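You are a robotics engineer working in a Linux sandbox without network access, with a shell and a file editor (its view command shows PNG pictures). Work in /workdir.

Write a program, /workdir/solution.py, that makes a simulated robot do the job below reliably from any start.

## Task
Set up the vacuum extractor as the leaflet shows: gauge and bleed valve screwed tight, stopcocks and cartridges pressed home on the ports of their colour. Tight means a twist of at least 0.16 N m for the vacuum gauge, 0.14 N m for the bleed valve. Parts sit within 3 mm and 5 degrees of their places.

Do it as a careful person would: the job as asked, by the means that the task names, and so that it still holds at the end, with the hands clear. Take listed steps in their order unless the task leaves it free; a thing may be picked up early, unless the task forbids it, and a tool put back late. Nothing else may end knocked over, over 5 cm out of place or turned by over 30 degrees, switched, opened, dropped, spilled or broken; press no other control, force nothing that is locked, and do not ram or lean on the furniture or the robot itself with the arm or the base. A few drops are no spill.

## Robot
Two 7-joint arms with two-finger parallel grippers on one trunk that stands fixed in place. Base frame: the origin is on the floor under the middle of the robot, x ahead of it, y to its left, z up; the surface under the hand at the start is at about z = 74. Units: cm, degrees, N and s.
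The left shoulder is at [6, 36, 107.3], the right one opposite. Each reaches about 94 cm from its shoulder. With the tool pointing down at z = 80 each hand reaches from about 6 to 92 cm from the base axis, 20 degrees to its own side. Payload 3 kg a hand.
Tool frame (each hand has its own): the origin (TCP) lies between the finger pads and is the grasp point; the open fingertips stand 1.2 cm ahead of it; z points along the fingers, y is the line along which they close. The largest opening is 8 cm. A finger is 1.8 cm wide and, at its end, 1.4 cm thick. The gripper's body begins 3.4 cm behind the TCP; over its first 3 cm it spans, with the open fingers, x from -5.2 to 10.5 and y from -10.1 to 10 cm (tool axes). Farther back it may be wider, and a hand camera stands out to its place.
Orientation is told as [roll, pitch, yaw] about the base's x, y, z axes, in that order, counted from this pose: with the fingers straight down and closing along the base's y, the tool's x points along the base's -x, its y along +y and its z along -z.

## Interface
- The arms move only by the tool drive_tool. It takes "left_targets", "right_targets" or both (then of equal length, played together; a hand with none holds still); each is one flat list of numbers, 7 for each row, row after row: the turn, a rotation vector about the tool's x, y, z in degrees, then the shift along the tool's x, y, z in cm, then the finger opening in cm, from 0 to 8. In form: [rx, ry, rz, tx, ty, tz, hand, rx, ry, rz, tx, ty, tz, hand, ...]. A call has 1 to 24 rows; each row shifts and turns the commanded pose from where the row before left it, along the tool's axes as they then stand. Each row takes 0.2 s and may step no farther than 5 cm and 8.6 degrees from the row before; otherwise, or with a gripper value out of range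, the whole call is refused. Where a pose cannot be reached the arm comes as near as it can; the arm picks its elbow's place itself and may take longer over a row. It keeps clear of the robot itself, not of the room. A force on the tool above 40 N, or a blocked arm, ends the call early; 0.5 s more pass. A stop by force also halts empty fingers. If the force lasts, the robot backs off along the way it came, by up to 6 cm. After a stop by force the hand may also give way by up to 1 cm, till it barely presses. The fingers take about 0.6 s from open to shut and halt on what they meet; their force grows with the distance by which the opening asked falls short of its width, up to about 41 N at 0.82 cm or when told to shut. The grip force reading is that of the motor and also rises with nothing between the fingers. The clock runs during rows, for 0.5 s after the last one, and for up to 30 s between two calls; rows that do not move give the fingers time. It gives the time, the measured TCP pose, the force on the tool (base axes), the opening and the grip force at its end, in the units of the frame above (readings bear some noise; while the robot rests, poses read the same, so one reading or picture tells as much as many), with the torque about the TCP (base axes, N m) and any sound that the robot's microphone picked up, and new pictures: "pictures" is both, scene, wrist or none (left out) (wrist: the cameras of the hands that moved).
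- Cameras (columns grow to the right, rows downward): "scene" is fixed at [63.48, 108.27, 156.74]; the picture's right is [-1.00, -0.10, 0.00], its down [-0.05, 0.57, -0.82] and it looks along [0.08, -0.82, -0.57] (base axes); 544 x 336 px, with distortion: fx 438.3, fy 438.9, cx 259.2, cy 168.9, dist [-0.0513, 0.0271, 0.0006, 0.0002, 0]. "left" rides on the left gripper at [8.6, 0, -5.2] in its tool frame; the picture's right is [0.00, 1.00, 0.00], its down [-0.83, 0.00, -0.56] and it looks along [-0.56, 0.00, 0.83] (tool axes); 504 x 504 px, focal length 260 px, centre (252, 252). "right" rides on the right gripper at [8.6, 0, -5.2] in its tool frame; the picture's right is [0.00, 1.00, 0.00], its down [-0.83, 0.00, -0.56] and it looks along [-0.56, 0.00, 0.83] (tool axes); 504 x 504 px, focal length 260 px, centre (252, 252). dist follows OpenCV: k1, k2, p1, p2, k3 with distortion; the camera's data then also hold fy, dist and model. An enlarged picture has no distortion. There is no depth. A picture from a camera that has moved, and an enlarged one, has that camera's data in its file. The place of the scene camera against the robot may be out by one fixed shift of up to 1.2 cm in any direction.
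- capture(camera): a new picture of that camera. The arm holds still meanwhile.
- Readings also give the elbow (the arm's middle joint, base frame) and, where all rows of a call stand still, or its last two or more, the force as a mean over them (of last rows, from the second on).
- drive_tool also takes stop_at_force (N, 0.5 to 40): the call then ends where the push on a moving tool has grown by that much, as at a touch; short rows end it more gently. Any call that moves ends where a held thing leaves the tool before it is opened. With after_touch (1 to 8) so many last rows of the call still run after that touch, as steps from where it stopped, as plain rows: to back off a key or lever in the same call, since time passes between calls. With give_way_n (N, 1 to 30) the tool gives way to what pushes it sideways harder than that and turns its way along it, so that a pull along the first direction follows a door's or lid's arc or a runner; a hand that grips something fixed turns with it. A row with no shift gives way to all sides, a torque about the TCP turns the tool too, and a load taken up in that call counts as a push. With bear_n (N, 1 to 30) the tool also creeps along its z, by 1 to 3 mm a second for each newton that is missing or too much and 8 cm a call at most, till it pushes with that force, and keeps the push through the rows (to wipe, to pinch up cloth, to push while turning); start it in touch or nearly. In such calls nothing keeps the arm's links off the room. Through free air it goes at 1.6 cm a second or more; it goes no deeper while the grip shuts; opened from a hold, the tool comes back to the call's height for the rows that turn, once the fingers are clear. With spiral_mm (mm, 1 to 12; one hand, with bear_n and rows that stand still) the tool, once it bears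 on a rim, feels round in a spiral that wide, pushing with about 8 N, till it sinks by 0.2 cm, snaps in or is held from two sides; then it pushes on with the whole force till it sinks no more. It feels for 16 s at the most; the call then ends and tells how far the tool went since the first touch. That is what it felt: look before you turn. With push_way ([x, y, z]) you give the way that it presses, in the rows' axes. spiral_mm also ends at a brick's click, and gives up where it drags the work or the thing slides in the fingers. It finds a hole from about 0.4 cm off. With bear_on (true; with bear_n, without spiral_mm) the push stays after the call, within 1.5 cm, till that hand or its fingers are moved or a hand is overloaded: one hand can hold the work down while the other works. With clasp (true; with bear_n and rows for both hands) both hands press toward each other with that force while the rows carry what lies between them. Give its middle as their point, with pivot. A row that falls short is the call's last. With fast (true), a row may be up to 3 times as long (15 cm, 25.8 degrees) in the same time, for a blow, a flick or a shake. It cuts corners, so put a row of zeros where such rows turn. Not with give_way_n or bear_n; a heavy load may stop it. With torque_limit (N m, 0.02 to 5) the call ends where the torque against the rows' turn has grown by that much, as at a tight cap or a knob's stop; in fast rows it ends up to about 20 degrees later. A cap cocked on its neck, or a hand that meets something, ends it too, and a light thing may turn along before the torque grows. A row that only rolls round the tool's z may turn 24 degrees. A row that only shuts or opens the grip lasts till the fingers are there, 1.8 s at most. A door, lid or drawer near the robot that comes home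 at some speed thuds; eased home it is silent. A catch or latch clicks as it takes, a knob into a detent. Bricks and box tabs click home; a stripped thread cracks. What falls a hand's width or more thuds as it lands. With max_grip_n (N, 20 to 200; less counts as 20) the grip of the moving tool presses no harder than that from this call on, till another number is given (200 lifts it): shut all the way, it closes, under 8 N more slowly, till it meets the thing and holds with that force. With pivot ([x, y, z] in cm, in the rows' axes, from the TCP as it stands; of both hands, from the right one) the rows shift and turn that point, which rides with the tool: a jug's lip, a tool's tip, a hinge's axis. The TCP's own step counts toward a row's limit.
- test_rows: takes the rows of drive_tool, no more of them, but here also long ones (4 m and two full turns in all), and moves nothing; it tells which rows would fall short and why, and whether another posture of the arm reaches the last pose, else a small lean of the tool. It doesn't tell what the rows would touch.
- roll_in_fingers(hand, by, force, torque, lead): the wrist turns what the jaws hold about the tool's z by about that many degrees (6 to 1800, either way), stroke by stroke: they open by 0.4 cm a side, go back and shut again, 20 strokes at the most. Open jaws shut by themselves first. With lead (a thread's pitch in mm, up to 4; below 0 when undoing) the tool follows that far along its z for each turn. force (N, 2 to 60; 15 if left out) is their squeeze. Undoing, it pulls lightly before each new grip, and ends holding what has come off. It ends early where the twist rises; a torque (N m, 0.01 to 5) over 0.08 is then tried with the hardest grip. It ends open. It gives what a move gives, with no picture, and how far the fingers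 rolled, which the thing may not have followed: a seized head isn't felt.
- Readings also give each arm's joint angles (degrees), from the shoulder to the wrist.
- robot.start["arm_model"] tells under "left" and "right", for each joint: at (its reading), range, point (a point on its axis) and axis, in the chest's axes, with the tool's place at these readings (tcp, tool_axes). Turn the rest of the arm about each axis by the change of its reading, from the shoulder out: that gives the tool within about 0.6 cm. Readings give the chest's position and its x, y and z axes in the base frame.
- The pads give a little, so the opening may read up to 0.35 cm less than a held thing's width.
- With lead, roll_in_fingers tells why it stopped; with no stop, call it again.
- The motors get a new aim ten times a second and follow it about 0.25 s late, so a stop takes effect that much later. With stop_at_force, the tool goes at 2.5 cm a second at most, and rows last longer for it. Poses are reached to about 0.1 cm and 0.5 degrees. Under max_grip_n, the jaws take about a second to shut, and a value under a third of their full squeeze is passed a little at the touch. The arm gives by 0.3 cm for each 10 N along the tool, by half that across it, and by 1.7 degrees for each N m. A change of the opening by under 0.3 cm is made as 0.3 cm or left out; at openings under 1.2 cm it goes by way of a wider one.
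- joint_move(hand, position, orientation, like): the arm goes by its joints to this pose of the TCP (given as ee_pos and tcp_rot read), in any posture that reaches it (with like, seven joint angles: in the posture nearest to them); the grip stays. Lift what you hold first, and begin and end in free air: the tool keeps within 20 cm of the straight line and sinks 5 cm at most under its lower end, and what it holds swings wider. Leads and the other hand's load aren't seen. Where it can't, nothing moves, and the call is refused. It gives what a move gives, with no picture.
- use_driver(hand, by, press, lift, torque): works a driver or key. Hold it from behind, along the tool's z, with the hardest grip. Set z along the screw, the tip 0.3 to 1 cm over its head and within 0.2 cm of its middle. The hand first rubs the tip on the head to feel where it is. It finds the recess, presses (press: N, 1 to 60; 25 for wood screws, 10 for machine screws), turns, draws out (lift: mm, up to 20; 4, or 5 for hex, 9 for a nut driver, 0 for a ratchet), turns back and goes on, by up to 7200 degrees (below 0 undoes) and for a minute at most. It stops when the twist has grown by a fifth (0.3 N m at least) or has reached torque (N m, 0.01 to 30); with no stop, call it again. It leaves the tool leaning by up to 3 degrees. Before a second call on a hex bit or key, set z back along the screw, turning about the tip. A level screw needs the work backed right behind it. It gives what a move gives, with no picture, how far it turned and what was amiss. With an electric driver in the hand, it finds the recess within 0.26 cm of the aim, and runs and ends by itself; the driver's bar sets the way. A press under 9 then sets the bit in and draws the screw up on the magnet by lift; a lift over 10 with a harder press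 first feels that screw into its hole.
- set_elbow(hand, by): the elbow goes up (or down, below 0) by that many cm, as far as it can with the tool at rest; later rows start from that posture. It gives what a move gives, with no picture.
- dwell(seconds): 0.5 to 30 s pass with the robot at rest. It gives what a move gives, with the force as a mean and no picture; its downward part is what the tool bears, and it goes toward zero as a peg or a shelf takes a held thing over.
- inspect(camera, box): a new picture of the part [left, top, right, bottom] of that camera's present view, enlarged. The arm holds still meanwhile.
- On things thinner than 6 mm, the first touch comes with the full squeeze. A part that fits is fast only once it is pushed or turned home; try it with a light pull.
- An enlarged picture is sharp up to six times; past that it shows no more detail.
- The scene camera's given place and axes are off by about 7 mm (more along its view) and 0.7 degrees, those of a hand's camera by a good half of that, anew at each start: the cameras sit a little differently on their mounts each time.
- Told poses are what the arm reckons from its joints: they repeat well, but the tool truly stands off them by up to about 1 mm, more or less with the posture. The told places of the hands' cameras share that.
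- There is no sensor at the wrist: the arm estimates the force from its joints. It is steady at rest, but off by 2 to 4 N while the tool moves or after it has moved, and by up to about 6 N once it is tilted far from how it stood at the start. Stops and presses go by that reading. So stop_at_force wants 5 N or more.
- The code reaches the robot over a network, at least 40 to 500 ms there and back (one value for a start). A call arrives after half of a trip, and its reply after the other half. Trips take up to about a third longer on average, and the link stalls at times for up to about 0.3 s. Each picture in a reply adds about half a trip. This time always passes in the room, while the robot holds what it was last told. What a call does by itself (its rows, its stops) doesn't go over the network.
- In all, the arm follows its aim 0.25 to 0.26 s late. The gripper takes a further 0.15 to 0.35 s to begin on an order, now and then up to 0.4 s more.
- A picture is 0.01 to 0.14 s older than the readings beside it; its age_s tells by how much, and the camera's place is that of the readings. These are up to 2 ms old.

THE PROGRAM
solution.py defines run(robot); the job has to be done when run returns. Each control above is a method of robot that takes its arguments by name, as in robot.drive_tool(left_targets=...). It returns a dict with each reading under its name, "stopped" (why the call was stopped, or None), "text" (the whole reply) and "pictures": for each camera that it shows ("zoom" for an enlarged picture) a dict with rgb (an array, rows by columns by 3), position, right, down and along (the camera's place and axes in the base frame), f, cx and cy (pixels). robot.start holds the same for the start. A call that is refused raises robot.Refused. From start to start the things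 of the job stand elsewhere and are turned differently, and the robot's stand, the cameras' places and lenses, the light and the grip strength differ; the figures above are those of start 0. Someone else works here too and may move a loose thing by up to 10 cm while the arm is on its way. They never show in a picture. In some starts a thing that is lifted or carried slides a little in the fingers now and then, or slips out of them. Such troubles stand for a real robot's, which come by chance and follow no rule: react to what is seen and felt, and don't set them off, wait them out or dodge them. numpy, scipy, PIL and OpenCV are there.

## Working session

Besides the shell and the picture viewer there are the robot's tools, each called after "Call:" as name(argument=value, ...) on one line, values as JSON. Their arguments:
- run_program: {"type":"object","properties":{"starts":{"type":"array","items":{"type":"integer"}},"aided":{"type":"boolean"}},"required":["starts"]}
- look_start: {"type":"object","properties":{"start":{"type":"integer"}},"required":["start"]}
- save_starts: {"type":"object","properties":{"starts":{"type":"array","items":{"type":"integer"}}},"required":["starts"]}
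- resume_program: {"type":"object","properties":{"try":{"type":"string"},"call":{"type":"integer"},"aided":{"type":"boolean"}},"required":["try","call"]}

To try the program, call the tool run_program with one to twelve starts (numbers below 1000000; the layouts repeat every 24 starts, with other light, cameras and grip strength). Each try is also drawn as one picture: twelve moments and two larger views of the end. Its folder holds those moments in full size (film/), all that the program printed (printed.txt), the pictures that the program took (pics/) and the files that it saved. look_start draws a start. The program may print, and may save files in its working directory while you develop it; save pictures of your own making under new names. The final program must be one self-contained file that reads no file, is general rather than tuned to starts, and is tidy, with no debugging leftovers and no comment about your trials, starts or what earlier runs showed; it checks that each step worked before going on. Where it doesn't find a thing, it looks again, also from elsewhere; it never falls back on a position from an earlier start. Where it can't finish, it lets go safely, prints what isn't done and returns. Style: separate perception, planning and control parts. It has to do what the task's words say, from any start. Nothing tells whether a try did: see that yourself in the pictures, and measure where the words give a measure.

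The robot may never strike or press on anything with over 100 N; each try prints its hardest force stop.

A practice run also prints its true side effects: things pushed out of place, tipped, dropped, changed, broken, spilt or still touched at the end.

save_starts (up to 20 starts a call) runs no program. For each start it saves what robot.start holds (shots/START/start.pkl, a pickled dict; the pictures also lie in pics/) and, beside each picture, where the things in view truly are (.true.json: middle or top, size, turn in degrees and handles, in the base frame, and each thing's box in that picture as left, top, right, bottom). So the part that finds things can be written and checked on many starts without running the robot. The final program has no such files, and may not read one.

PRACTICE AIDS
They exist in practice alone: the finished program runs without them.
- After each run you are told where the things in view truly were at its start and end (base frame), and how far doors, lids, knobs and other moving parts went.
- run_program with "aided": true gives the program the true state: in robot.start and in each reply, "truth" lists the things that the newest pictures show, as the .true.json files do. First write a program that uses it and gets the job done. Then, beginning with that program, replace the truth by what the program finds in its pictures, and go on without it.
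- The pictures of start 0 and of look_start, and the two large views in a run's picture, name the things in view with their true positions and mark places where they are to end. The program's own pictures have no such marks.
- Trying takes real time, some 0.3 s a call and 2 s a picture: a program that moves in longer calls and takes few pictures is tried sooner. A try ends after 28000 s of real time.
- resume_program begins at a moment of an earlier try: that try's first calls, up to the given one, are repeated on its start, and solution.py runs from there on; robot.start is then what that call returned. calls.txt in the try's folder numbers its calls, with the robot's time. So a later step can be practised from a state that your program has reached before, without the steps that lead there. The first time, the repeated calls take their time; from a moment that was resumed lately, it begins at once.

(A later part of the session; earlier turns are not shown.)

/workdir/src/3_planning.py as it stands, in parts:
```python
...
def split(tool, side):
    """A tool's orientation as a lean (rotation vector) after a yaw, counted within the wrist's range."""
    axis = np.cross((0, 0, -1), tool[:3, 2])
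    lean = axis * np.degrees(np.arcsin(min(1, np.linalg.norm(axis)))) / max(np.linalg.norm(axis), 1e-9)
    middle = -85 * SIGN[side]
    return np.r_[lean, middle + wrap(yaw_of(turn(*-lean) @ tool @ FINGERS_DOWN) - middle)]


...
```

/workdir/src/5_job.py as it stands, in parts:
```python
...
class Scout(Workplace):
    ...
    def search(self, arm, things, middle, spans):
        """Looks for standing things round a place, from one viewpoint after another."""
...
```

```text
== recover yellow cartridge call 355 t 834 real 1158 cpu 86
  [115] locate tank 0.76 (64.11 4.99 73.98 | yaw -110.34 tilt 0.04) change [ 0.03 -0.04 -0.  ] rot [-0.   -0.    0.03]
  [116] measure_held yellow cartridge 0.60 (64.72 7.03 92.44 | yaw -90.05 tilt 3.16) change [ 0.28 -0.   -0.19] rot [ 0.09  2.5  -0.35]
  [117] measure_seat lid 0.77 (64.02 4.94 83.31 | yaw -110.30 tilt 0.11) change [-0.01 -0.01  0.  ] rot [-0.    0.01  0.01]
    inserted (-0.10 0.00 -0.57 | yaw -0.09 tilt 0.18) lean 25 yaw 60 o 1.45
    drive {'stop_at_force': 30}  call 363 t 849.5 [65.17, 7.82, 92.58] [-0.5, -25.2, 60.4] F [0.1, 0.7, 3.0] Tz 0.2 o 1.45 37.1 stopped in row 16 (right hand): the force on the tool changed by as much as was asked; the commanded pose now  
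the yellow cartridge did not snap home
!! recover call 363 t 849.5 [65.17, 7.82, 92.58] [-0.5, -25.2, 60.4] F [0.1, 0.7, 3.0] Tz 0.2 o 1.45 37.1 stopped in row 16 (right hand): the force on the tool changed by as much as was asked; the commanded pose now  
== recover yellow cartridge call 363 t 850 real 1187 cpu 89
y", line 1412, in run
    for name, step in J.steps: step()
                               ~~~~^^
  File "solution.py", line 1313, in fit_cartridges
    self.fit_by_colour("cartridge", CARTRIDGE_FOOT)
    ~~~~~~~~~~~~~~~~~~^^^^^^^^^^^^^^^^^^^^^^^^^^^^^
  File "solution.py", line 1307, in fit_by_colour
    self.install(part, self.the("lid"), frame(self.ports[part.colour], 0, height))
    ~~~~~~~~~~~~^^^^^^^^^^^^^^^^^^^^^^^^^^^^^^^^^^^^^^^^^^^^^^^^^^^^^^^^^^^^^^^^^^
  File "solution.py", line 1387, in _in
    return _inst(self, part, *a)
  File "solution.py", line 1265, in install
    raise Trouble(f"the {part} could not be fitted")
<run_path>.Trouble: the yellow cartridge could not be fitted

end call 363 t 849.5 [52.06, 42.03, 109.91] [0.0, -0.2, -30.2] F [-0.5, 1.7, 0.4] Tz 0.03 o 3.93 0.1 stopped in row 16 (right hand): the force on the tool changed by as much as was asked; the commanded pose now  
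end call 364 t 849.5 [65.17, 7.82, 92.58] [-0.5, -25.2, 60.4] F [0.1, 0.7, 3.0] Tz 0.2 o 1.45 37.1 stopped in row 16 (right hand): the force on the tool changed by as much as was asked; the commanded pose now

start 42: the program ran to its end; ended at 766 s after 341 calls; force stops 0; side effects: none; picture: runs/020_start42/film.png
truly, at the start (base frame, cm): extractor tank middle [76.9, 2.6, 79.8], turned -70.0 degrees; collection rack middle [60.4, 28.1, 79.0], turned -79.0 degrees; collection tube middle [83.0, 34.1, 79.3], turned -85.0 degrees; collection tube middle [83.4, 29.7, 79.3], turned -85.0 degrees; collection tube middle [83.7, 25.2, 79.3], turned -85.0 degrees; collection tube middle [84.1, 20.7, 79.3], turned -85.0 degrees; extractor lid middle [62.0, -26.0, 76.6], turned -90.0 degrees; vacuum gauge middle [75.9, 33.6, 76.5], turned -113.0 degrees; bleed valve middle [73.7, 28.0, 76.4], turned -113.0 degrees; red stopcock middle [74.1, -26.0, 76.3], turned -59.0 degrees; yellow stopcock middle [69.5, -18.3, 76.3], turned -59.0 degrees; green stopcock middle [76.4, -29.9, 76.3], turned -59.0 degrees; blue stopcock middle [71.8, -22.1, 76.3], turned -59.0 degrees; red extraction cartridge middle [86.8, -18.9, 78.2], turned -98.0 degrees; yellow extraction cartridge middle [85.6, -27.8, 78.2], turned -98.0 degrees; green extraction cartridge middle [87.4, -14.5, 78.2], turned -98.0 degrees
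truly, at the end (base frame, cm): extractor tank middle [67.8, 2.8, 79.8], turned -80.0 degrees; collection rack middle [67.9, 2.7, 80.0], turned -80.0 degrees; collection tube middle [67.4, 5.5, 80.2], turned -70.0 degrees; collection tube middle [68.3, 0.0, 80.2], turned -69.0 degrees; collection tube middle [66.7, 9.3, 80.2], turned 10.0 degrees; collection tube middle [69.0, -3.7, 80.2], turned -61.0 degrees; extractor lid middle [68.4, 1.1, 85.9], turned -79.0 degrees; vacuum gauge middle [66.4, 11.3, 89.4], turned -79.0 degrees; bleed valve middle [70.5, -9.1, 89.3], turned -105.0 degrees; red stopcock middle [66.8, 7.5, 88.7], turned -78.0 degrees; yellow stopcock middle [67.5, 3.8, 88.7], turned -80.0 degrees; green stopcock middle [68.6, -1.7, 88.7], turned -80.0 degrees; blue stopcock middle [69.3, -5.4, 88.7], turned -78.0 degrees; red extraction cartridge middle [67.1, 7.6, 93.2], turned -79.0 degrees; yellow extraction cartridge middle [67.9, 3.9, 93.3], turned -69.0 degrees; green extraction cartridge middle [69.0, -1.6, 93.4], turned -81.0 degrees
ed (0.02 0.12 0.31 | yaw -0.02 tilt 0.35) lean 30 yaw 190 o 1.48
  [99] measure_seated green cartridge 0.08 (67.63 -0.55 89.54 | yaw -79.95 tilt 0.77) change [ 0.58 -0.72  0.01] rot [-0.28 -0.68  0.  ]
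the green cartridge does not sit as it should
!! recover call 308 t 713.1 [68.24, 0.12, 100.16] [-0.5, 29.9, -170.5] F [-1.9, -1.1, 1.9] Tz 0.19 o 2.28 0.1  snap
== recover green cartridge call 308 t 713 real 956 cpu 71
!! believed (67.63 -0.55 89.54 | yaw -79.95 tilt 0.77) [('red extraction cartridge', [67.2, 7.6, 93.2], -79.0, 0), ('yellow extraction cartridge', [67.9, 3.9, 93.3], -69.0, 0), ('green extraction cartridge', [69.0, -1.6, 93.4], -80.0, 1)]
!! truth [('red extraction cartridge', [67.2, 7.6, 93.2], -79.0, 0), ('yellow extraction cartridge', [67.9, 3.9, 93.3], -69.0, 0), ('green extraction cartridge', [69.0, -1.6, 93.4], -80.0, 1)]
!! truth [('red extraction cartridge', [67.2, 7.6, 93.2], -79.0, 0), ('yellow extraction cartridge', [67.9, 3.9, 93.3], -69.0, 0), ('green extraction cartridge', [69.0, -1.6, 93.4], -80.0, 1)]
!! truth [('red extraction cartridge', [67.2, 7.6, 93.2], -79.0, 0), ('yellow extraction cartridge', [67.9, 3.9, 93.3], -69.0, 0), ('green extraction cartridge', [69.0, -1.6, 93.4], -80.0, 1)]
== blue cartridge call 321 t 732 real 977 cpu 71
  [104] locate cartridge holder 0.81 (86.51 -21.10 73.99 | yaw -97.74 tilt 0.01) change [-0.02 -0.04 -0.02] rot [0.   0.   0.04]
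  [105] measure blue cartridge 0.86 (86.20 -23.35 74.51 | yaw -97.74 tilt 0.04) change [ 0.02 -0.   -0.01] rot [-0.02  0.04 -0.  ]
  [106] locate tank 0.81 (68.44 1.17 74.04 | yaw -78.59 tilt 0.04) change [1.85 0.39 0.06] rot [0.   0.04 1.36]
  [107] locate tank 0.73 (68.41 1.16 74.05 | yaw -78.56 tilt 0.01) change [ 0.01 -0.02  0.01] rot [0.03 0.01 0.03]
  [108] measure_held blue cartridge 0.86 (69.74 -5.30 92.45 | yaw -158.77 tilt 0.50) change [-0.02 -0.04 -0.03] rot [-0.   -0.12 -0.01]
  [109] measure_seat lid 0.83 (68.43 1.14 83.35 | yaw -78.56 tilt 0.04) change [-0.01 -0.   -0.01] rot [-0.    0.01  0.01]
    drive {'stop_at_force': 12}  call 337 t 757.8 [69.82, -5.33, 95.78] [0.0, 20.1, 91.3] F [-0.8, -0.6, 1.1] Tz 0.04 o 1.48 24.3 stopped in row 5 (right hand): the force on the tool changed by as much as was asked; the commanded pose now l snap
    inserted (-0.05 -0.00 -0.03 | yaw 0.29 tilt 0.36) lean 20 yaw 91 o 1.48
  [110] measure_seated blue cartridge 0.87 (69.71 -5.29 89.55 | yaw -158.56 tilt 0.31) change [ 0.02 -0.05 -0.04] rot [-0.07 -0.29  0.  ]
DONE

start 43: the program ran to its end; ended at 825 s after 336 calls; force stops 1, the hardest at 41 N; side effects: vm cartridge red is still touched; picture: runs/020_start43/film.png
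truly, at the start (base frame, cm): extractor tank middle [71.6, 4.7, 79.8], turned -86.0 degrees; collection rack middle [60.3, 30.1, 79.0], turned -92.0 degrees; collection tube middle [81.2, 39.2, 79.3], turned -93.0 degrees; collection tube middle [81.1, 34.7, 79.3], turned -93.0 degrees; collection tube middle [80.9, 30.2, 79.3], turned -93.0 degrees; collection tube middle [80.7, 25.7, 79.3], turned -93.0 degrees; extractor lid middle [63.4, -27.6, 76.6], turned -101.0 degrees; vacuum gauge middle [70.4, 32.7, 76.5], turned -80.0 degrees; bleed valve middle [71.5, 26.8, 76.4], turned -80.0 degrees; red stopcock middle [73.0, -24.2, 76.3], turned -91.0 degrees; yellow stopcock middle [73.2, -15.2, 76.3], turned -91.0 degrees; green stopcock middle [72.9, -28.7, 76.3], turned -91.0 degrees; blue stopcock middle [73.1, -19.7, 76.3], turned -91.0 degrees; red extraction cartridge middle [82.1, -13.9, 78.2], turned -81.0 degrees; yellow extraction cartridge middle [83.6, -22.8, 78.2], turned -81.0 degrees; green extraction cartridge middle [81.4, -9.5, 78.2], turned -81.0 degrees
truly, at the end (base frame, cm): extractor tank middle [67.9, 5.0, 79.8], turned -80.0 degrees; collection rack middle [67.9, 5.1, 80.0], turned -79.0 degrees; collection tube middle [67.3, 7.9, 80.2], turned -59.0 degrees; collection tube middle [68.3, 2.3, 80.2], turned -68.0 degrees; collection tube middle [66.6, 11.6, 80.2], turned -59.0 degrees; collection tube middle [69.0, -1.4, 80.2], turned -59.0 degrees; extractor lid middle [67.9, 4.9, 85.9], turned -80.0 degrees; vacuum gauge middle [66.0, 15.2, 89.4], turned -77.0 degrees; bleed valve middle [69.7, -5.3, 89.3], turned -78.0 degrees; red stopcock middle [55.3, -21.7, 75.0], turned -74.0 degrees; yellow stopcock middle [67.0, 7.6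, 88.7], turned -80.0 degrees; green stopcock middle [68.0, 2.1, 88.7], turned -80.0 degrees; blue stopcock middle [68.7, -1.6, 88.7], turned -79.0 degrees; red extraction cartridge middle [66.7, 11.5, 90.6], turned -86.0 degrees; yellow extraction cartridge middle [83.6, -22.8, 78.2], turned -81.0 degrees; green extraction cartridge middle [81.4, -9.5, 78.2], turned -81.0 degrees
 as much as was asked; the commanded pose now  
the red cartridge did not snap home
!! recover call 326 t 808.1 [66.88, 11.68, 92.63] [-0.6, -30.3, 61.0] F [0.1, 1.7, 2.5] Tz 0.1 o 1.46 30.9 stopped in row 16 (right hand): the force on the tool changed by as much as was asked; the commanded pose now  
== recover red cartridge call 326 t 808 real 1114 cpu 76
  [105] locate tank 0.76 (67.93 4.96 73.97 | yaw -79.87 tilt 0.02) change [ 0.01 -0.03  0.01] rot [ 0.    0.01 -0.03]
  [106] measure_held red cartridge 0.63 (66.66 11.12 92.37 | yaw -79.55 tilt 2.76) change [ 0.13 -0.04 -0.11] rot [ 0.06  2.29 -0.36]
  [107] measure_seat lid 0.71 (67.88 4.95 83.31 | yaw -79.90 tilt 0.08) change [ 0.   -0.01  0.01] rot [-0.    0.01  0.02]
    inserted (-0.04 -0.01 -0.72 | yaw -0.12 tilt 0.10) lean 32 yaw 60 o 1.46
    drive {'stop_at_force': 30}  call 334 t 823.9 [66.79, 11.55, 92.59] [-0.3, -32.4, 60.3] F [-0.1, 0.6, 2.6] Tz -0.14 o 1.46 30.9 stopped in row 16 (right hand): the force on the tool changed by as much as was asked; the commanded pose now  
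the red cartridge did not snap home
!! recover call 334 t 823.9 [66.79, 11.55, 92.59] [-0.3, -32.4, 60.3] F [-0.1, 0.6, 2.6] Tz -0.14 o 1.46 30.9 stopped in row 16 (right hand): the force on the tool changed by as much as was asked; the commanded pose now  
== recover red cartridge call 334 t 824 real 1143 cpu 79
n.py", line 1412, in run
    for name, step in J.steps: step()
                               ~~~~^^
  File "solution.py", line 1313, in fit_cartridges
    self.fit_by_colour("cartridge", CARTRIDGE_FOOT)
    ~~~~~~~~~~~~~~~~~~^^^^^^^^^^^^^^^^^^^^^^^^^^^^^
  File "solution.py", line 1307, in fit_by_colour
    self.install(part, self.the("lid"), frame(self.ports[part.colour], 0, height))
    ~~~~~~~~~~~~^^^^^^^^^^^^^^^^^^^^^^^^^^^^^^^^^^^^^^^^^^^^^^^^^^^^^^^^^^^^^^^^^^
  File "solution.py", line 1387, in _in
    return _inst(self, part, *a)
  File "solution.py", line 1265, in install
    raise Trouble(f"the {part} could not be fitted")
<run_path>.Trouble: the red cartridge could not be fitted

end call 334 t 823.9 [51.74, 41.87, 110.05] [-0.1, 0.2, -29.7] F [-0.6, -0.8, -0.9] Tz 0.1 o 4.0 0.0 stopped in row 16 (right hand): the force on the tool changed by as much as was asked; the commanded pose now  
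end call 335 t 823.9 [66.79, 11.55, 92.59] [-0.3, -32.4, 60.3] F [-0.1, 0.6, 2.6] Tz -0.14 o 1.46 30.9 stopped in row 16 (right hand): the force on the tool changed by as much as was asked; the commanded pose now
```

```bash
cd /workdir
for d in runs/020_*; do echo "### $d"; grep -n "^the \|^no \|^!!\|^== recover" $d/printed.txt | grep -v "== recover" | cut -c1-210 | awk '!/^[0-9]+:!! recover/ || /left the tool/' | head -9; grep -n "measure_held" $d/printed.txt | python -c "
import sys,re,numpy as np
for l in sys.stdin:
    m=re.search(r'change \[(.*?)\] rot \[(.*?)\]',l); a=np.array(m[1].split(),float); b=np.array(m[2].split(),float)
    if abs(a).max()>0.25 or abs(b).max()>2: print('   SLID',l.strip()[:160])
" | head -4; done
```

```text
### runs/020_start25
19:the rack stopped 10.7 cm short of its seat
28:the rack stopped 8.6 cm short of its seat
### runs/020_start29
63:the lid slipped from the fingers
64:!! recover call 134 t 317.5 [63.84, -23.72, 82.62] [0.1, 0.0, 8.2] F [-2.2, 1.0, -0.6] Tz -0.03 o 0.99 0.0 stopped in row 5 (right hand): the held thing left the tool; the commanded pose is now the measured 
66:!! believed (63.92 -23.74 77.97 | yaw -81.90 tilt 0.03) [('extractor lid', [63.9, -23.9, 76.6], -83.0, 0)]
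67:!! truth [('extractor lid', [63.9, -23.9, 76.6], -83.0, 0)]
68:!! truth [('extractor lid', [63.9, -23.9, 76.6], -83.0, 0)]
69:!! truth [('extractor lid', [63.9, -23.9, 76.6], -83.0, 0)]
### runs/020_start31
39:the tube stopped 6.0 cm short of its seat
56:the tube stopped 5.1 cm short of its seat
65:the tube stopped 5.0 cm short of its seat
75:the tube does not sit as it should
78:!! believed (65.09 12.25 75.41 | yaw 70.08 tilt 0.70) [('collection tube', [67.0, 8.8, 80.2], 65.0, 0), ('collection tube', [68.9, 3.3, 80.2], 65.0, 0), ('collection tube', [62.4, 12.7, 80.2], 95.0, 0), ('co
79:!! truth [('collection tube', [67.0, 8.8, 80.2], 65.0, 0), ('collection tube', [68.9, 3.3, 80.2], 65.0, 0), ('collection tube', [62.4, 12.7, 80.2], 95.0, 0), ('collection tube', [85.6, 20.6, 79.3], -93.0, 0)
80:!! truth [('collection tube', [67.0, 8.8, 80.2], 65.0, 0), ('collection tube', [68.9, 3.3, 80.2], 65.0, 0), ('collection tube', [62.4, 12.7, 80.2], 95.0, 0), ('collection tube', [85.6, 20.6, 79.3], -93.0, 0)
81:!! truth [('collection tube', [67.0, 8.8, 80.2], 65.0, 0), ('collection tube', [68.9, 3.3, 80.2], 65.0, 0), ('collection tube', [62.4, 12.7, 80.2], 95.0, 0), ('collection tube', [85.6, 20.6, 79.3], -93.0, 0)
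99:the lid stopped 2.1 cm short of its seat
   SLID 35:  [24] measure_held tube 0.56 (70.58 2.22 83.79 | yaw 61.29 tilt 15.70) change [-1.86  0.01 -1.02] rot [ -0.18 -15.78  -0.69]
   SLID 43:  [27] measure_held tube 0.78 (67.11 4.11 82.63 | yaw 59.71 tilt 13.76) change [ 1.69 -0.08  0.91] rot [ 0.33 15.54  0.71]
   SLID 52:  [33] measure_held tube 0.42 (66.14 11.78 82.47 | yaw 69.55 tilt 1.00) change [-0.94 -0.03  0.37] rot [-0.02 -1.    0.26]
   SLID 60:  [36] measure_held tube 0.49 (64.97 11.52 83.23 | yaw -40.13 tilt 8.06) change [-0.63 -0.02 -0.33] rot [ 0.16 -7.55  0.37]
### runs/020_start32
140:the red cartridge does not sit as it should
143:!! believed (68.75 8.33 89.49 | yaw -29.56 tilt 0.85) [('red extraction cartridge', [68.8, 8.4, 95.2], -29.0, 2), ('yellow extraction cartridge', [85.3, -28.5, 78.2], -69.0, 0), ('green extraction cartridge
144:!! truth [('red extraction cartridge', [68.8, 8.3, 95.2], -29.0, 2), ('yellow extraction cartridge', [85.3, -28.5, 78.2], -69.0, 0), ('green extraction cartridge', [80.6, -15.8, 78.2], -69.0, 0)]
145:!! truth [('red extraction cartridge', [68.8, 8.3, 95.2], -29.0, 2), ('yellow extraction cartridge', [85.3, -28.5, 78.2], -69.0, 0), ('green extraction cartridge', [80.6, -15.8, 78.2], -69.0, 0)]
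146:!! truth [('red extraction cartridge', [68.8, 8.3, 95.2], -29.0, 2), ('yellow extraction cartridge', [85.3, -28.5, 78.2], -69.0, 0), ('green extraction cartridge', [80.6, -15.8, 78.2], -69.0, 0)]
153:the tank has been moved
157:the tank has been moved
161:the tank has been moved
165:the tank has been moved
   SLID 19:  [14] measure_held rack 0.87 (68.87 2.11 87.29 | yaw -90.30 tilt 0.23) change [0.03 0.03 0.39] rot [0.02 0.04 0.43]
### runs/020_start35
22:the rack stopped 10.3 cm short of its seat
73:the lid stopped 0.6 cm short of its seat
181:the blue cartridge did not snap home
191:the blue cartridge did not snap home
   SLID 176:  [108] measure_held blue cartridge 0.39 (69.96 -3.43 91.80 | yaw -169.13 tilt 3.43) change [-0.47  0.1   0.61] rot [-0.2   3.1  -0.77]
   SLID 185:  [111] measure_held blue cartridge 0.46 (69.41 -4.49 91.39 | yaw 170.45 tilt 8.22) change [ 0.54  0.03 -0.51] rot [ 0.25  7.5  -0.65]
   SLID 195:  [114] measure_held blue cartridge 0.81 (69.40 -4.45 93.40 | yaw 170.03 tilt 2.57) change [ 0.62  0.02 -1.01] rot [ 0.01 -2.57 -0.09]
### runs/020_start36
13:the tank slipped from the fingers
16:!! believed (77.77 9.32 74.91 | yaw -97.64 tilt 0.02) [('extractor tank', [72.7, 1.7, 79.8], -100.0, 0)]
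17:!! truth [('extractor tank', [72.7, 1.7, 79.8], -100.0, 0)]
18:!! truth [('extractor tank', [72.7, 1.7, 79.8], -100.0, 0)]
19:!! truth [('extractor tank', [72.7, 1.7, 79.8], -100.0, 0)]
75:the lid stopped 2.2 cm short of its seat
### runs/020_start37
18:the rack slipped from the fingers
19:!! recover call 48 t 116.2 [59.84, 35.4, 87.41] [-0.2, 0.0, 7.7] F [0.1, 0.8, 0.2] Tz -0.01 o 0.0 33.7 stopped in row 5 (left hand): the held thing left the tool; the commanded pose is now the measured one 
21:!! believed (59.82 35.41 78.01 | yaw -82.73 tilt 0.10) [('collection rack', [60.1, 35.7, 79.0], -82.0, 0)]
22:!! truth [('collection rack', [60.1, 35.7, 79.0], -82.0, 0)]
23:!! truth [('collection rack', [60.1, 35.7, 79.0], -82.0, 0)]
24:!! truth [('collection rack', [60.1, 35.7, 79.0], -82.0, 0)]
   SLID 29:  [20] measure_held rack 0.82 (74.99 1.95 87.02 | yaw -91.12 tilt 0.37) change [-0.05 -0.03  0.61] rot [ 0.04 -0.29  1.08]
   SLID 163:  [106] measure_held green cartridge 0.79 (58.20 9.28 92.23 | yaw 129.87 tilt 8.46) change [ 0.92 -0.01  0.48] rot [0.11 8.32 0.29]
### runs/020_start38
30:the tube stopped 4.9 cm short of its seat
57:the tube stopped 5.8 cm short of its seat
66:the tube stopped 5.9 cm short of its seat
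92:the lid stopped 2.2 cm short of its seat
106:the gauge slipped from the fingers
107:!! recover call 189 t 360.9 [78.9, 25.56, 90.35] [-0.3, 0.0, -63.5] F [0.2, 0.2, 1.2] Tz -0.08 o 0.0 31.4 stopped in row 5 (left hand): the held thing left the tool; the commanded pose is now the measured o
109:!! believed (78.91 25.55 87.27 | yaw -113.61 tilt 0.20) [('vacuum gauge', [70.5, 24.4, 75.9], -28.0, 180)]
110:!! truth [('vacuum gauge', [70.5, 24.4, 75.9], -28.0, 180), ('gauge block', [78.0, 22.9, 74.8], -113.0, 0)]
111:!! truth [('vacuum gauge', [70.5, 24.4, 75.9], -28.0, 180), ('gauge block', [78.0, 22.9, 74.8], -113.0, 0)]
   SLID 26:  [18] measure_held tube 0.46 (62.77 7.03 82.32 | yaw -60.14 tilt 4.26) change [-1.36 -0.01  0.45] rot [-0.06 -4.2   0.01]
   SLID 34:  [21] measure_held tube 0.57 (63.49 8.18 83.37 | yaw 29.94 tilt 2.09) change [ 0.81 -0.02 -0.22] rot [0.04 1.93 0.1 ]
   SLID 53:  [33] measure_held tube 0.57 (65.58 10.45 83.23 | yaw 40.44 tilt 10.76) change [-0.93  0.06 -0.42] rot [ -0.27 -10.74  -0.68]
   SLID 70:  [39] measure_held tube 0.89 (63.85 11.75 82.86 | yaw 80.33 tilt 10.30) change [1.2  0.06 0.63] rot [-0.26 10.18 -0.63]
### runs/020_start40
13:the tank slipped from the fingers
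16:!! believed (73.28 9.93 74.81 | yaw -88.37 tilt 0.12) [('extractor tank', [76.1, 14.7, 79.8], -88.0, 0)]
17:!! truth [('extractor tank', [76.1, 14.7, 79.8], -88.0, 0)]
18:!! truth [('extractor tank', [76.1, 14.7, 79.8], -88.0, 0)]
19:!! truth [('extractor tank', [76.1, 14.7, 79.8], -88.0, 0)]
66:the tube stopped 5.9 cm short of its seat
   SLID 62:  [42] measure_held tube 0.52 (62.60 -1.79 83.65 | yaw 0.98 tilt 15.96) change [-1.85  0.08 -1.02] rot [ -0.16 -16.23  -0.12]
   SLID 70:  [45] measure_held tube 0.74 (59.76 0.84 82.91 | yaw 30.45 tilt 16.59) change [ 1.72 -0.03  0.98] rot [ 0.12 16.34  0.25]
### runs/020_start41
21:the rack stopped 10.7 cm short of its seat
73:the lid stopped 2.2 cm short of its seat
119:the right hand met something on its way
122:!! believed (74.67 -11.91 74.64 | yaw -94.93 tilt 0.10) [('red stopcock', [65.8, 11.4, 88.7], -110.0, 0), ('yellow stopcock', [74.2, -11.8, 76.4], -94.0, 1), ('green stopcock', [73.4, -25.3, 76.3], -94.0, 0
123:!! truth [('red stopcock', [65.8, 11.4, 88.7], -110.0, 0), ('yellow stopcock', [74.3, -11.8, 76.3], -93.0, 0), ('green stopcock', [73.4, -25.3, 76.3], -94.0, 0), ('blue stopcock', [74.0, -16.3, 76.3], -94.0
124:!! truth [('red stopcock', [65.8, 11.4, 88.7], -110.0, 0), ('yellow stopcock', [74.3, -11.8, 76.3], -93.0, 0), ('green stopcock', [73.4, -25.3, 76.3], -94.0, 0), ('blue stopcock', [74.0, -16.3, 76.3], -94.0
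125:!! truth [('red stopcock', [65.8, 11.4, 88.7], -110.0, 0), ('yellow stopcock', [74.3, -11.8, 76.3], -93.0, 0), ('green stopcock', [73.4, -25.3, 76.3], -94.0, 0), ('blue stopcock', [74.0, -16.3, 76.3], -94.0
164:the yellow cartridge did not snap home
172:the yellow cartridge did not snap home
   SLID 130:  [76] measure_held green stopcock 0.57 (62.96 2.43 89.62 | yaw -111.08 tilt 2.97) change [-0.13  0.   -0.03] rot [-0.23 -2.87  1.03]
   SLID 168:  [98] measure_held yellow cartridge 0.79 (64.53 7.23 92.53 | yaw -91.14 tilt 5.22) change [ 0.56  0.11 -0.13] rot [-0.79  5.34  0.61]
   SLID 176:  [101] measure_held yellow cartridge 0.71 (64.59 7.13 92.40 | yaw -90.39 tilt 5.53) change [ 0.49  0.03 -0.08] rot [-0.12  5.37  0.1 ]
   SLID 192:  [107] measure_held yellow cartridge 0.65 (64.69 7.14 92.53 | yaw -90.77 tilt 3.41) change [ 0.51 -0.   -0.22] rot [-0.09  3.53  0.2 ]
### runs/020_start42
158:the green cartridge does not sit as it should
161:!! believed (67.63 -0.55 89.54 | yaw -79.95 tilt 0.77) [('red extraction cartridge', [67.2, 7.6, 93.2], -79.0, 0), ('yellow extraction cartridge', [67.9, 3.9, 93.3], -69.0, 0), ('green extraction cartridge'
162:!! truth [('red extraction cartridge', [67.2, 7.6, 93.2], -79.0, 0), ('yellow extraction cartridge', [67.9, 3.9, 93.3], -69.0, 0), ('green extraction cartridge', [69.0, -1.6, 93.4], -80.0, 1)]
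163:!! truth [('red extraction cartridge', [67.2, 7.6, 93.2], -79.0, 0), ('yellow extraction cartridge', [67.9, 3.9, 93.3], -69.0, 0), ('green extraction cartridge', [69.0, -1.6, 93.4], -80.0, 1)]
164:!! truth [('red extraction cartridge', [67.2, 7.6, 93.2], -79.0, 0), ('yellow extraction cartridge', [67.9, 3.9, 93.3], -69.0, 0), ('green extraction cartridge', [69.0, -1.6, 93.4], -80.0, 1)]
### runs/020_start43
94:the red stopcock slipped from the fingers
95:!! recover call 192 t 571.4 [71.96, -16.43, 91.29] [0.1, 0.0, 90.6] F [0.8, -0.5, -0.2] Tz -0.05 o 0.0 23.9 stopped in row 7 (right hand): the held thing left the tool; the commanded pose is now the measured
97:!! believed (71.90 -16.44 87.22 | yaw -89.43 tilt 0.27) [('red stopcock', [55.3, -21.7, 75.0], -73.0, 91), ('yellow stopcock', [73.2, -15.2, 76.3], -91.0, 0), ('green stopcock', [72.9, -28.7, 76.3], -91.0, 0
98:!! truth [('red stopcock', [55.3, -21.7, 75.0], -74.0, 90), ('yellow stopcock', [73.2, -15.2, 76.3], -91.0, 0), ('green stopcock', [72.9, -28.7, 76.3], -91.0, 0), ('blue stopcock', [73.1, -19.6, 76.3], -92.0
99:!! truth [('red stopcock', [55.3, -21.7, 75.0], -74.0, 90), ('yellow stopcock', [73.2, -15.2, 76.3], -91.0, 0), ('green stopcock', [72.9, -28.7, 76.3], -91.0, 0), ('blue stopcock', [73.1, -19.6, 76.3], -92.0
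100:!! truth [('red stopcock', [55.3, -21.7, 75.0], -74.0, 90), ('yellow stopcock', [73.2, -15.2, 76.3], -91.0, 0), ('green stopcock', [72.9, -28.7, 76.3], -91.0, 0), ('blue stopcock', [73.1, -19.6, 76.3], -92.
140:the red cartridge did not snap home
148:the red cartridge did not snap home
156:the red cartridge did not snap home
   SLID 18:  [13] measure_held rack 0.85 (67.98 5.09 87.30 | yaw -78.34 tilt 0.48) change [0.03 0.09 0.4 ] rot [-0.27  0.41 -1.53]
   SLID 144:  [88] measure_held red cartridge 0.80 (66.36 11.17 92.41 | yaw -80.29 tilt 5.20) change [ 0.52  0.06 -0.14] rot [-0.33  5.43  0.62]
   SLID 152:  [91] measure_held red cartridge 0.75 (66.58 11.11 92.43 | yaw -79.91 tilt 2.74) change [ 0.36 -0.03 -0.2 ] rot [ 0.01  2.87 -0.03]
   SLID 160:  [94] measure_held red cartridge 0.65 (66.49 11.04 92.43 | yaw -80.13 tilt 5.06) change [ 0.42  0.02 -0.2 ] rot [-0.05  4.91  0.15]
```

```bash
cd /workdir && ls -la && wc -l src/*.py && cat exp.sh
```

```text
total 200
drwxr-xr-x  8 agent agent  4096 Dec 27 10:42 .
drwxr-xr-x 22 root  root   4096 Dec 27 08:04 ..
-rw-r--r--  1 agent agent  1193 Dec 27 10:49 body.py
-rw-r--r--  1 agent agent  1029 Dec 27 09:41 dev.py
-rw-r--r--  1 agent agent  4624 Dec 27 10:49 devtail.py
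-rwxr-xr-x  1 agent agent    99 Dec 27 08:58 exp.sh
-rw-r--r--  1 agent agent  5983 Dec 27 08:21 fit0.py
-rw-r--r--  1 agent agent  2446 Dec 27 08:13 lib0.py
-rw-r--r--  1 agent agent  2292 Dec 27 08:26 m_all.py
-rw-r--r--  1 agent agent  3423 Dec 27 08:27 m_all2.py
-rw-r--r--  1 agent agent   919 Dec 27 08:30 m_hand.py
-rw-r--r--  1 agent agent  1410 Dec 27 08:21 m_lid.py
-rw-r--r--  1 agent agent  1069 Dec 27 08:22 m_rack.py
-rw-r--r--  1 agent agent  1184 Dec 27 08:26 m_side.py
drwxr-xr-x  2 agent agent  4096 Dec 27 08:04 pics
-rw-r--r--  1 agent agent  5038 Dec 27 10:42 refine.py
drwxr-xr-x 41 agent agent  4096 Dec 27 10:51 runs
drwxr-xr-x 26 agent agent  4096 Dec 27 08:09 shots
-rw-r--r--  1 agent agent   735 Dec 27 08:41 show.py
-rw-r--r--  1 agent agent 65075 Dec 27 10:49 solution.py
drwxr-xr-x  2 agent agent  4096 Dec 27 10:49 src
-rw-r--r--  1 agent agent    77 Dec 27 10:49 st2py.py
drwxr-xr-x  3 agent agent  4096 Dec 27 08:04 start0
-rw-r--r--  1 agent agent  1077 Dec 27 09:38 t1.py
-rw-r--r--  1 agent agent  2262 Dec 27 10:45 t_plan.py
-rw-r--r--  1 agent agent  1051 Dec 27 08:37 t_search.py
-rw-r--r--  1 agent agent   880 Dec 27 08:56 t_tank.py
drwxr-xr-x  2 agent agent  4096 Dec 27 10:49 tmp
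-rw-r--r--  1 agent agent   805 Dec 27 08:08 tools_montage.py
-rw-r--r--  1 agent agent  1112 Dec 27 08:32 truth.py
  386 src/1_geometry.py
  283 src/2_perception.py
  193 src/3_planning.py
   89 src/4_control.py
  366 src/5_job.py
 1317 total
#!/bin/sh
cat src/[1-5]_*.py devtail.py ${1:-body.py} > solution.py && python -c "import solution"
```

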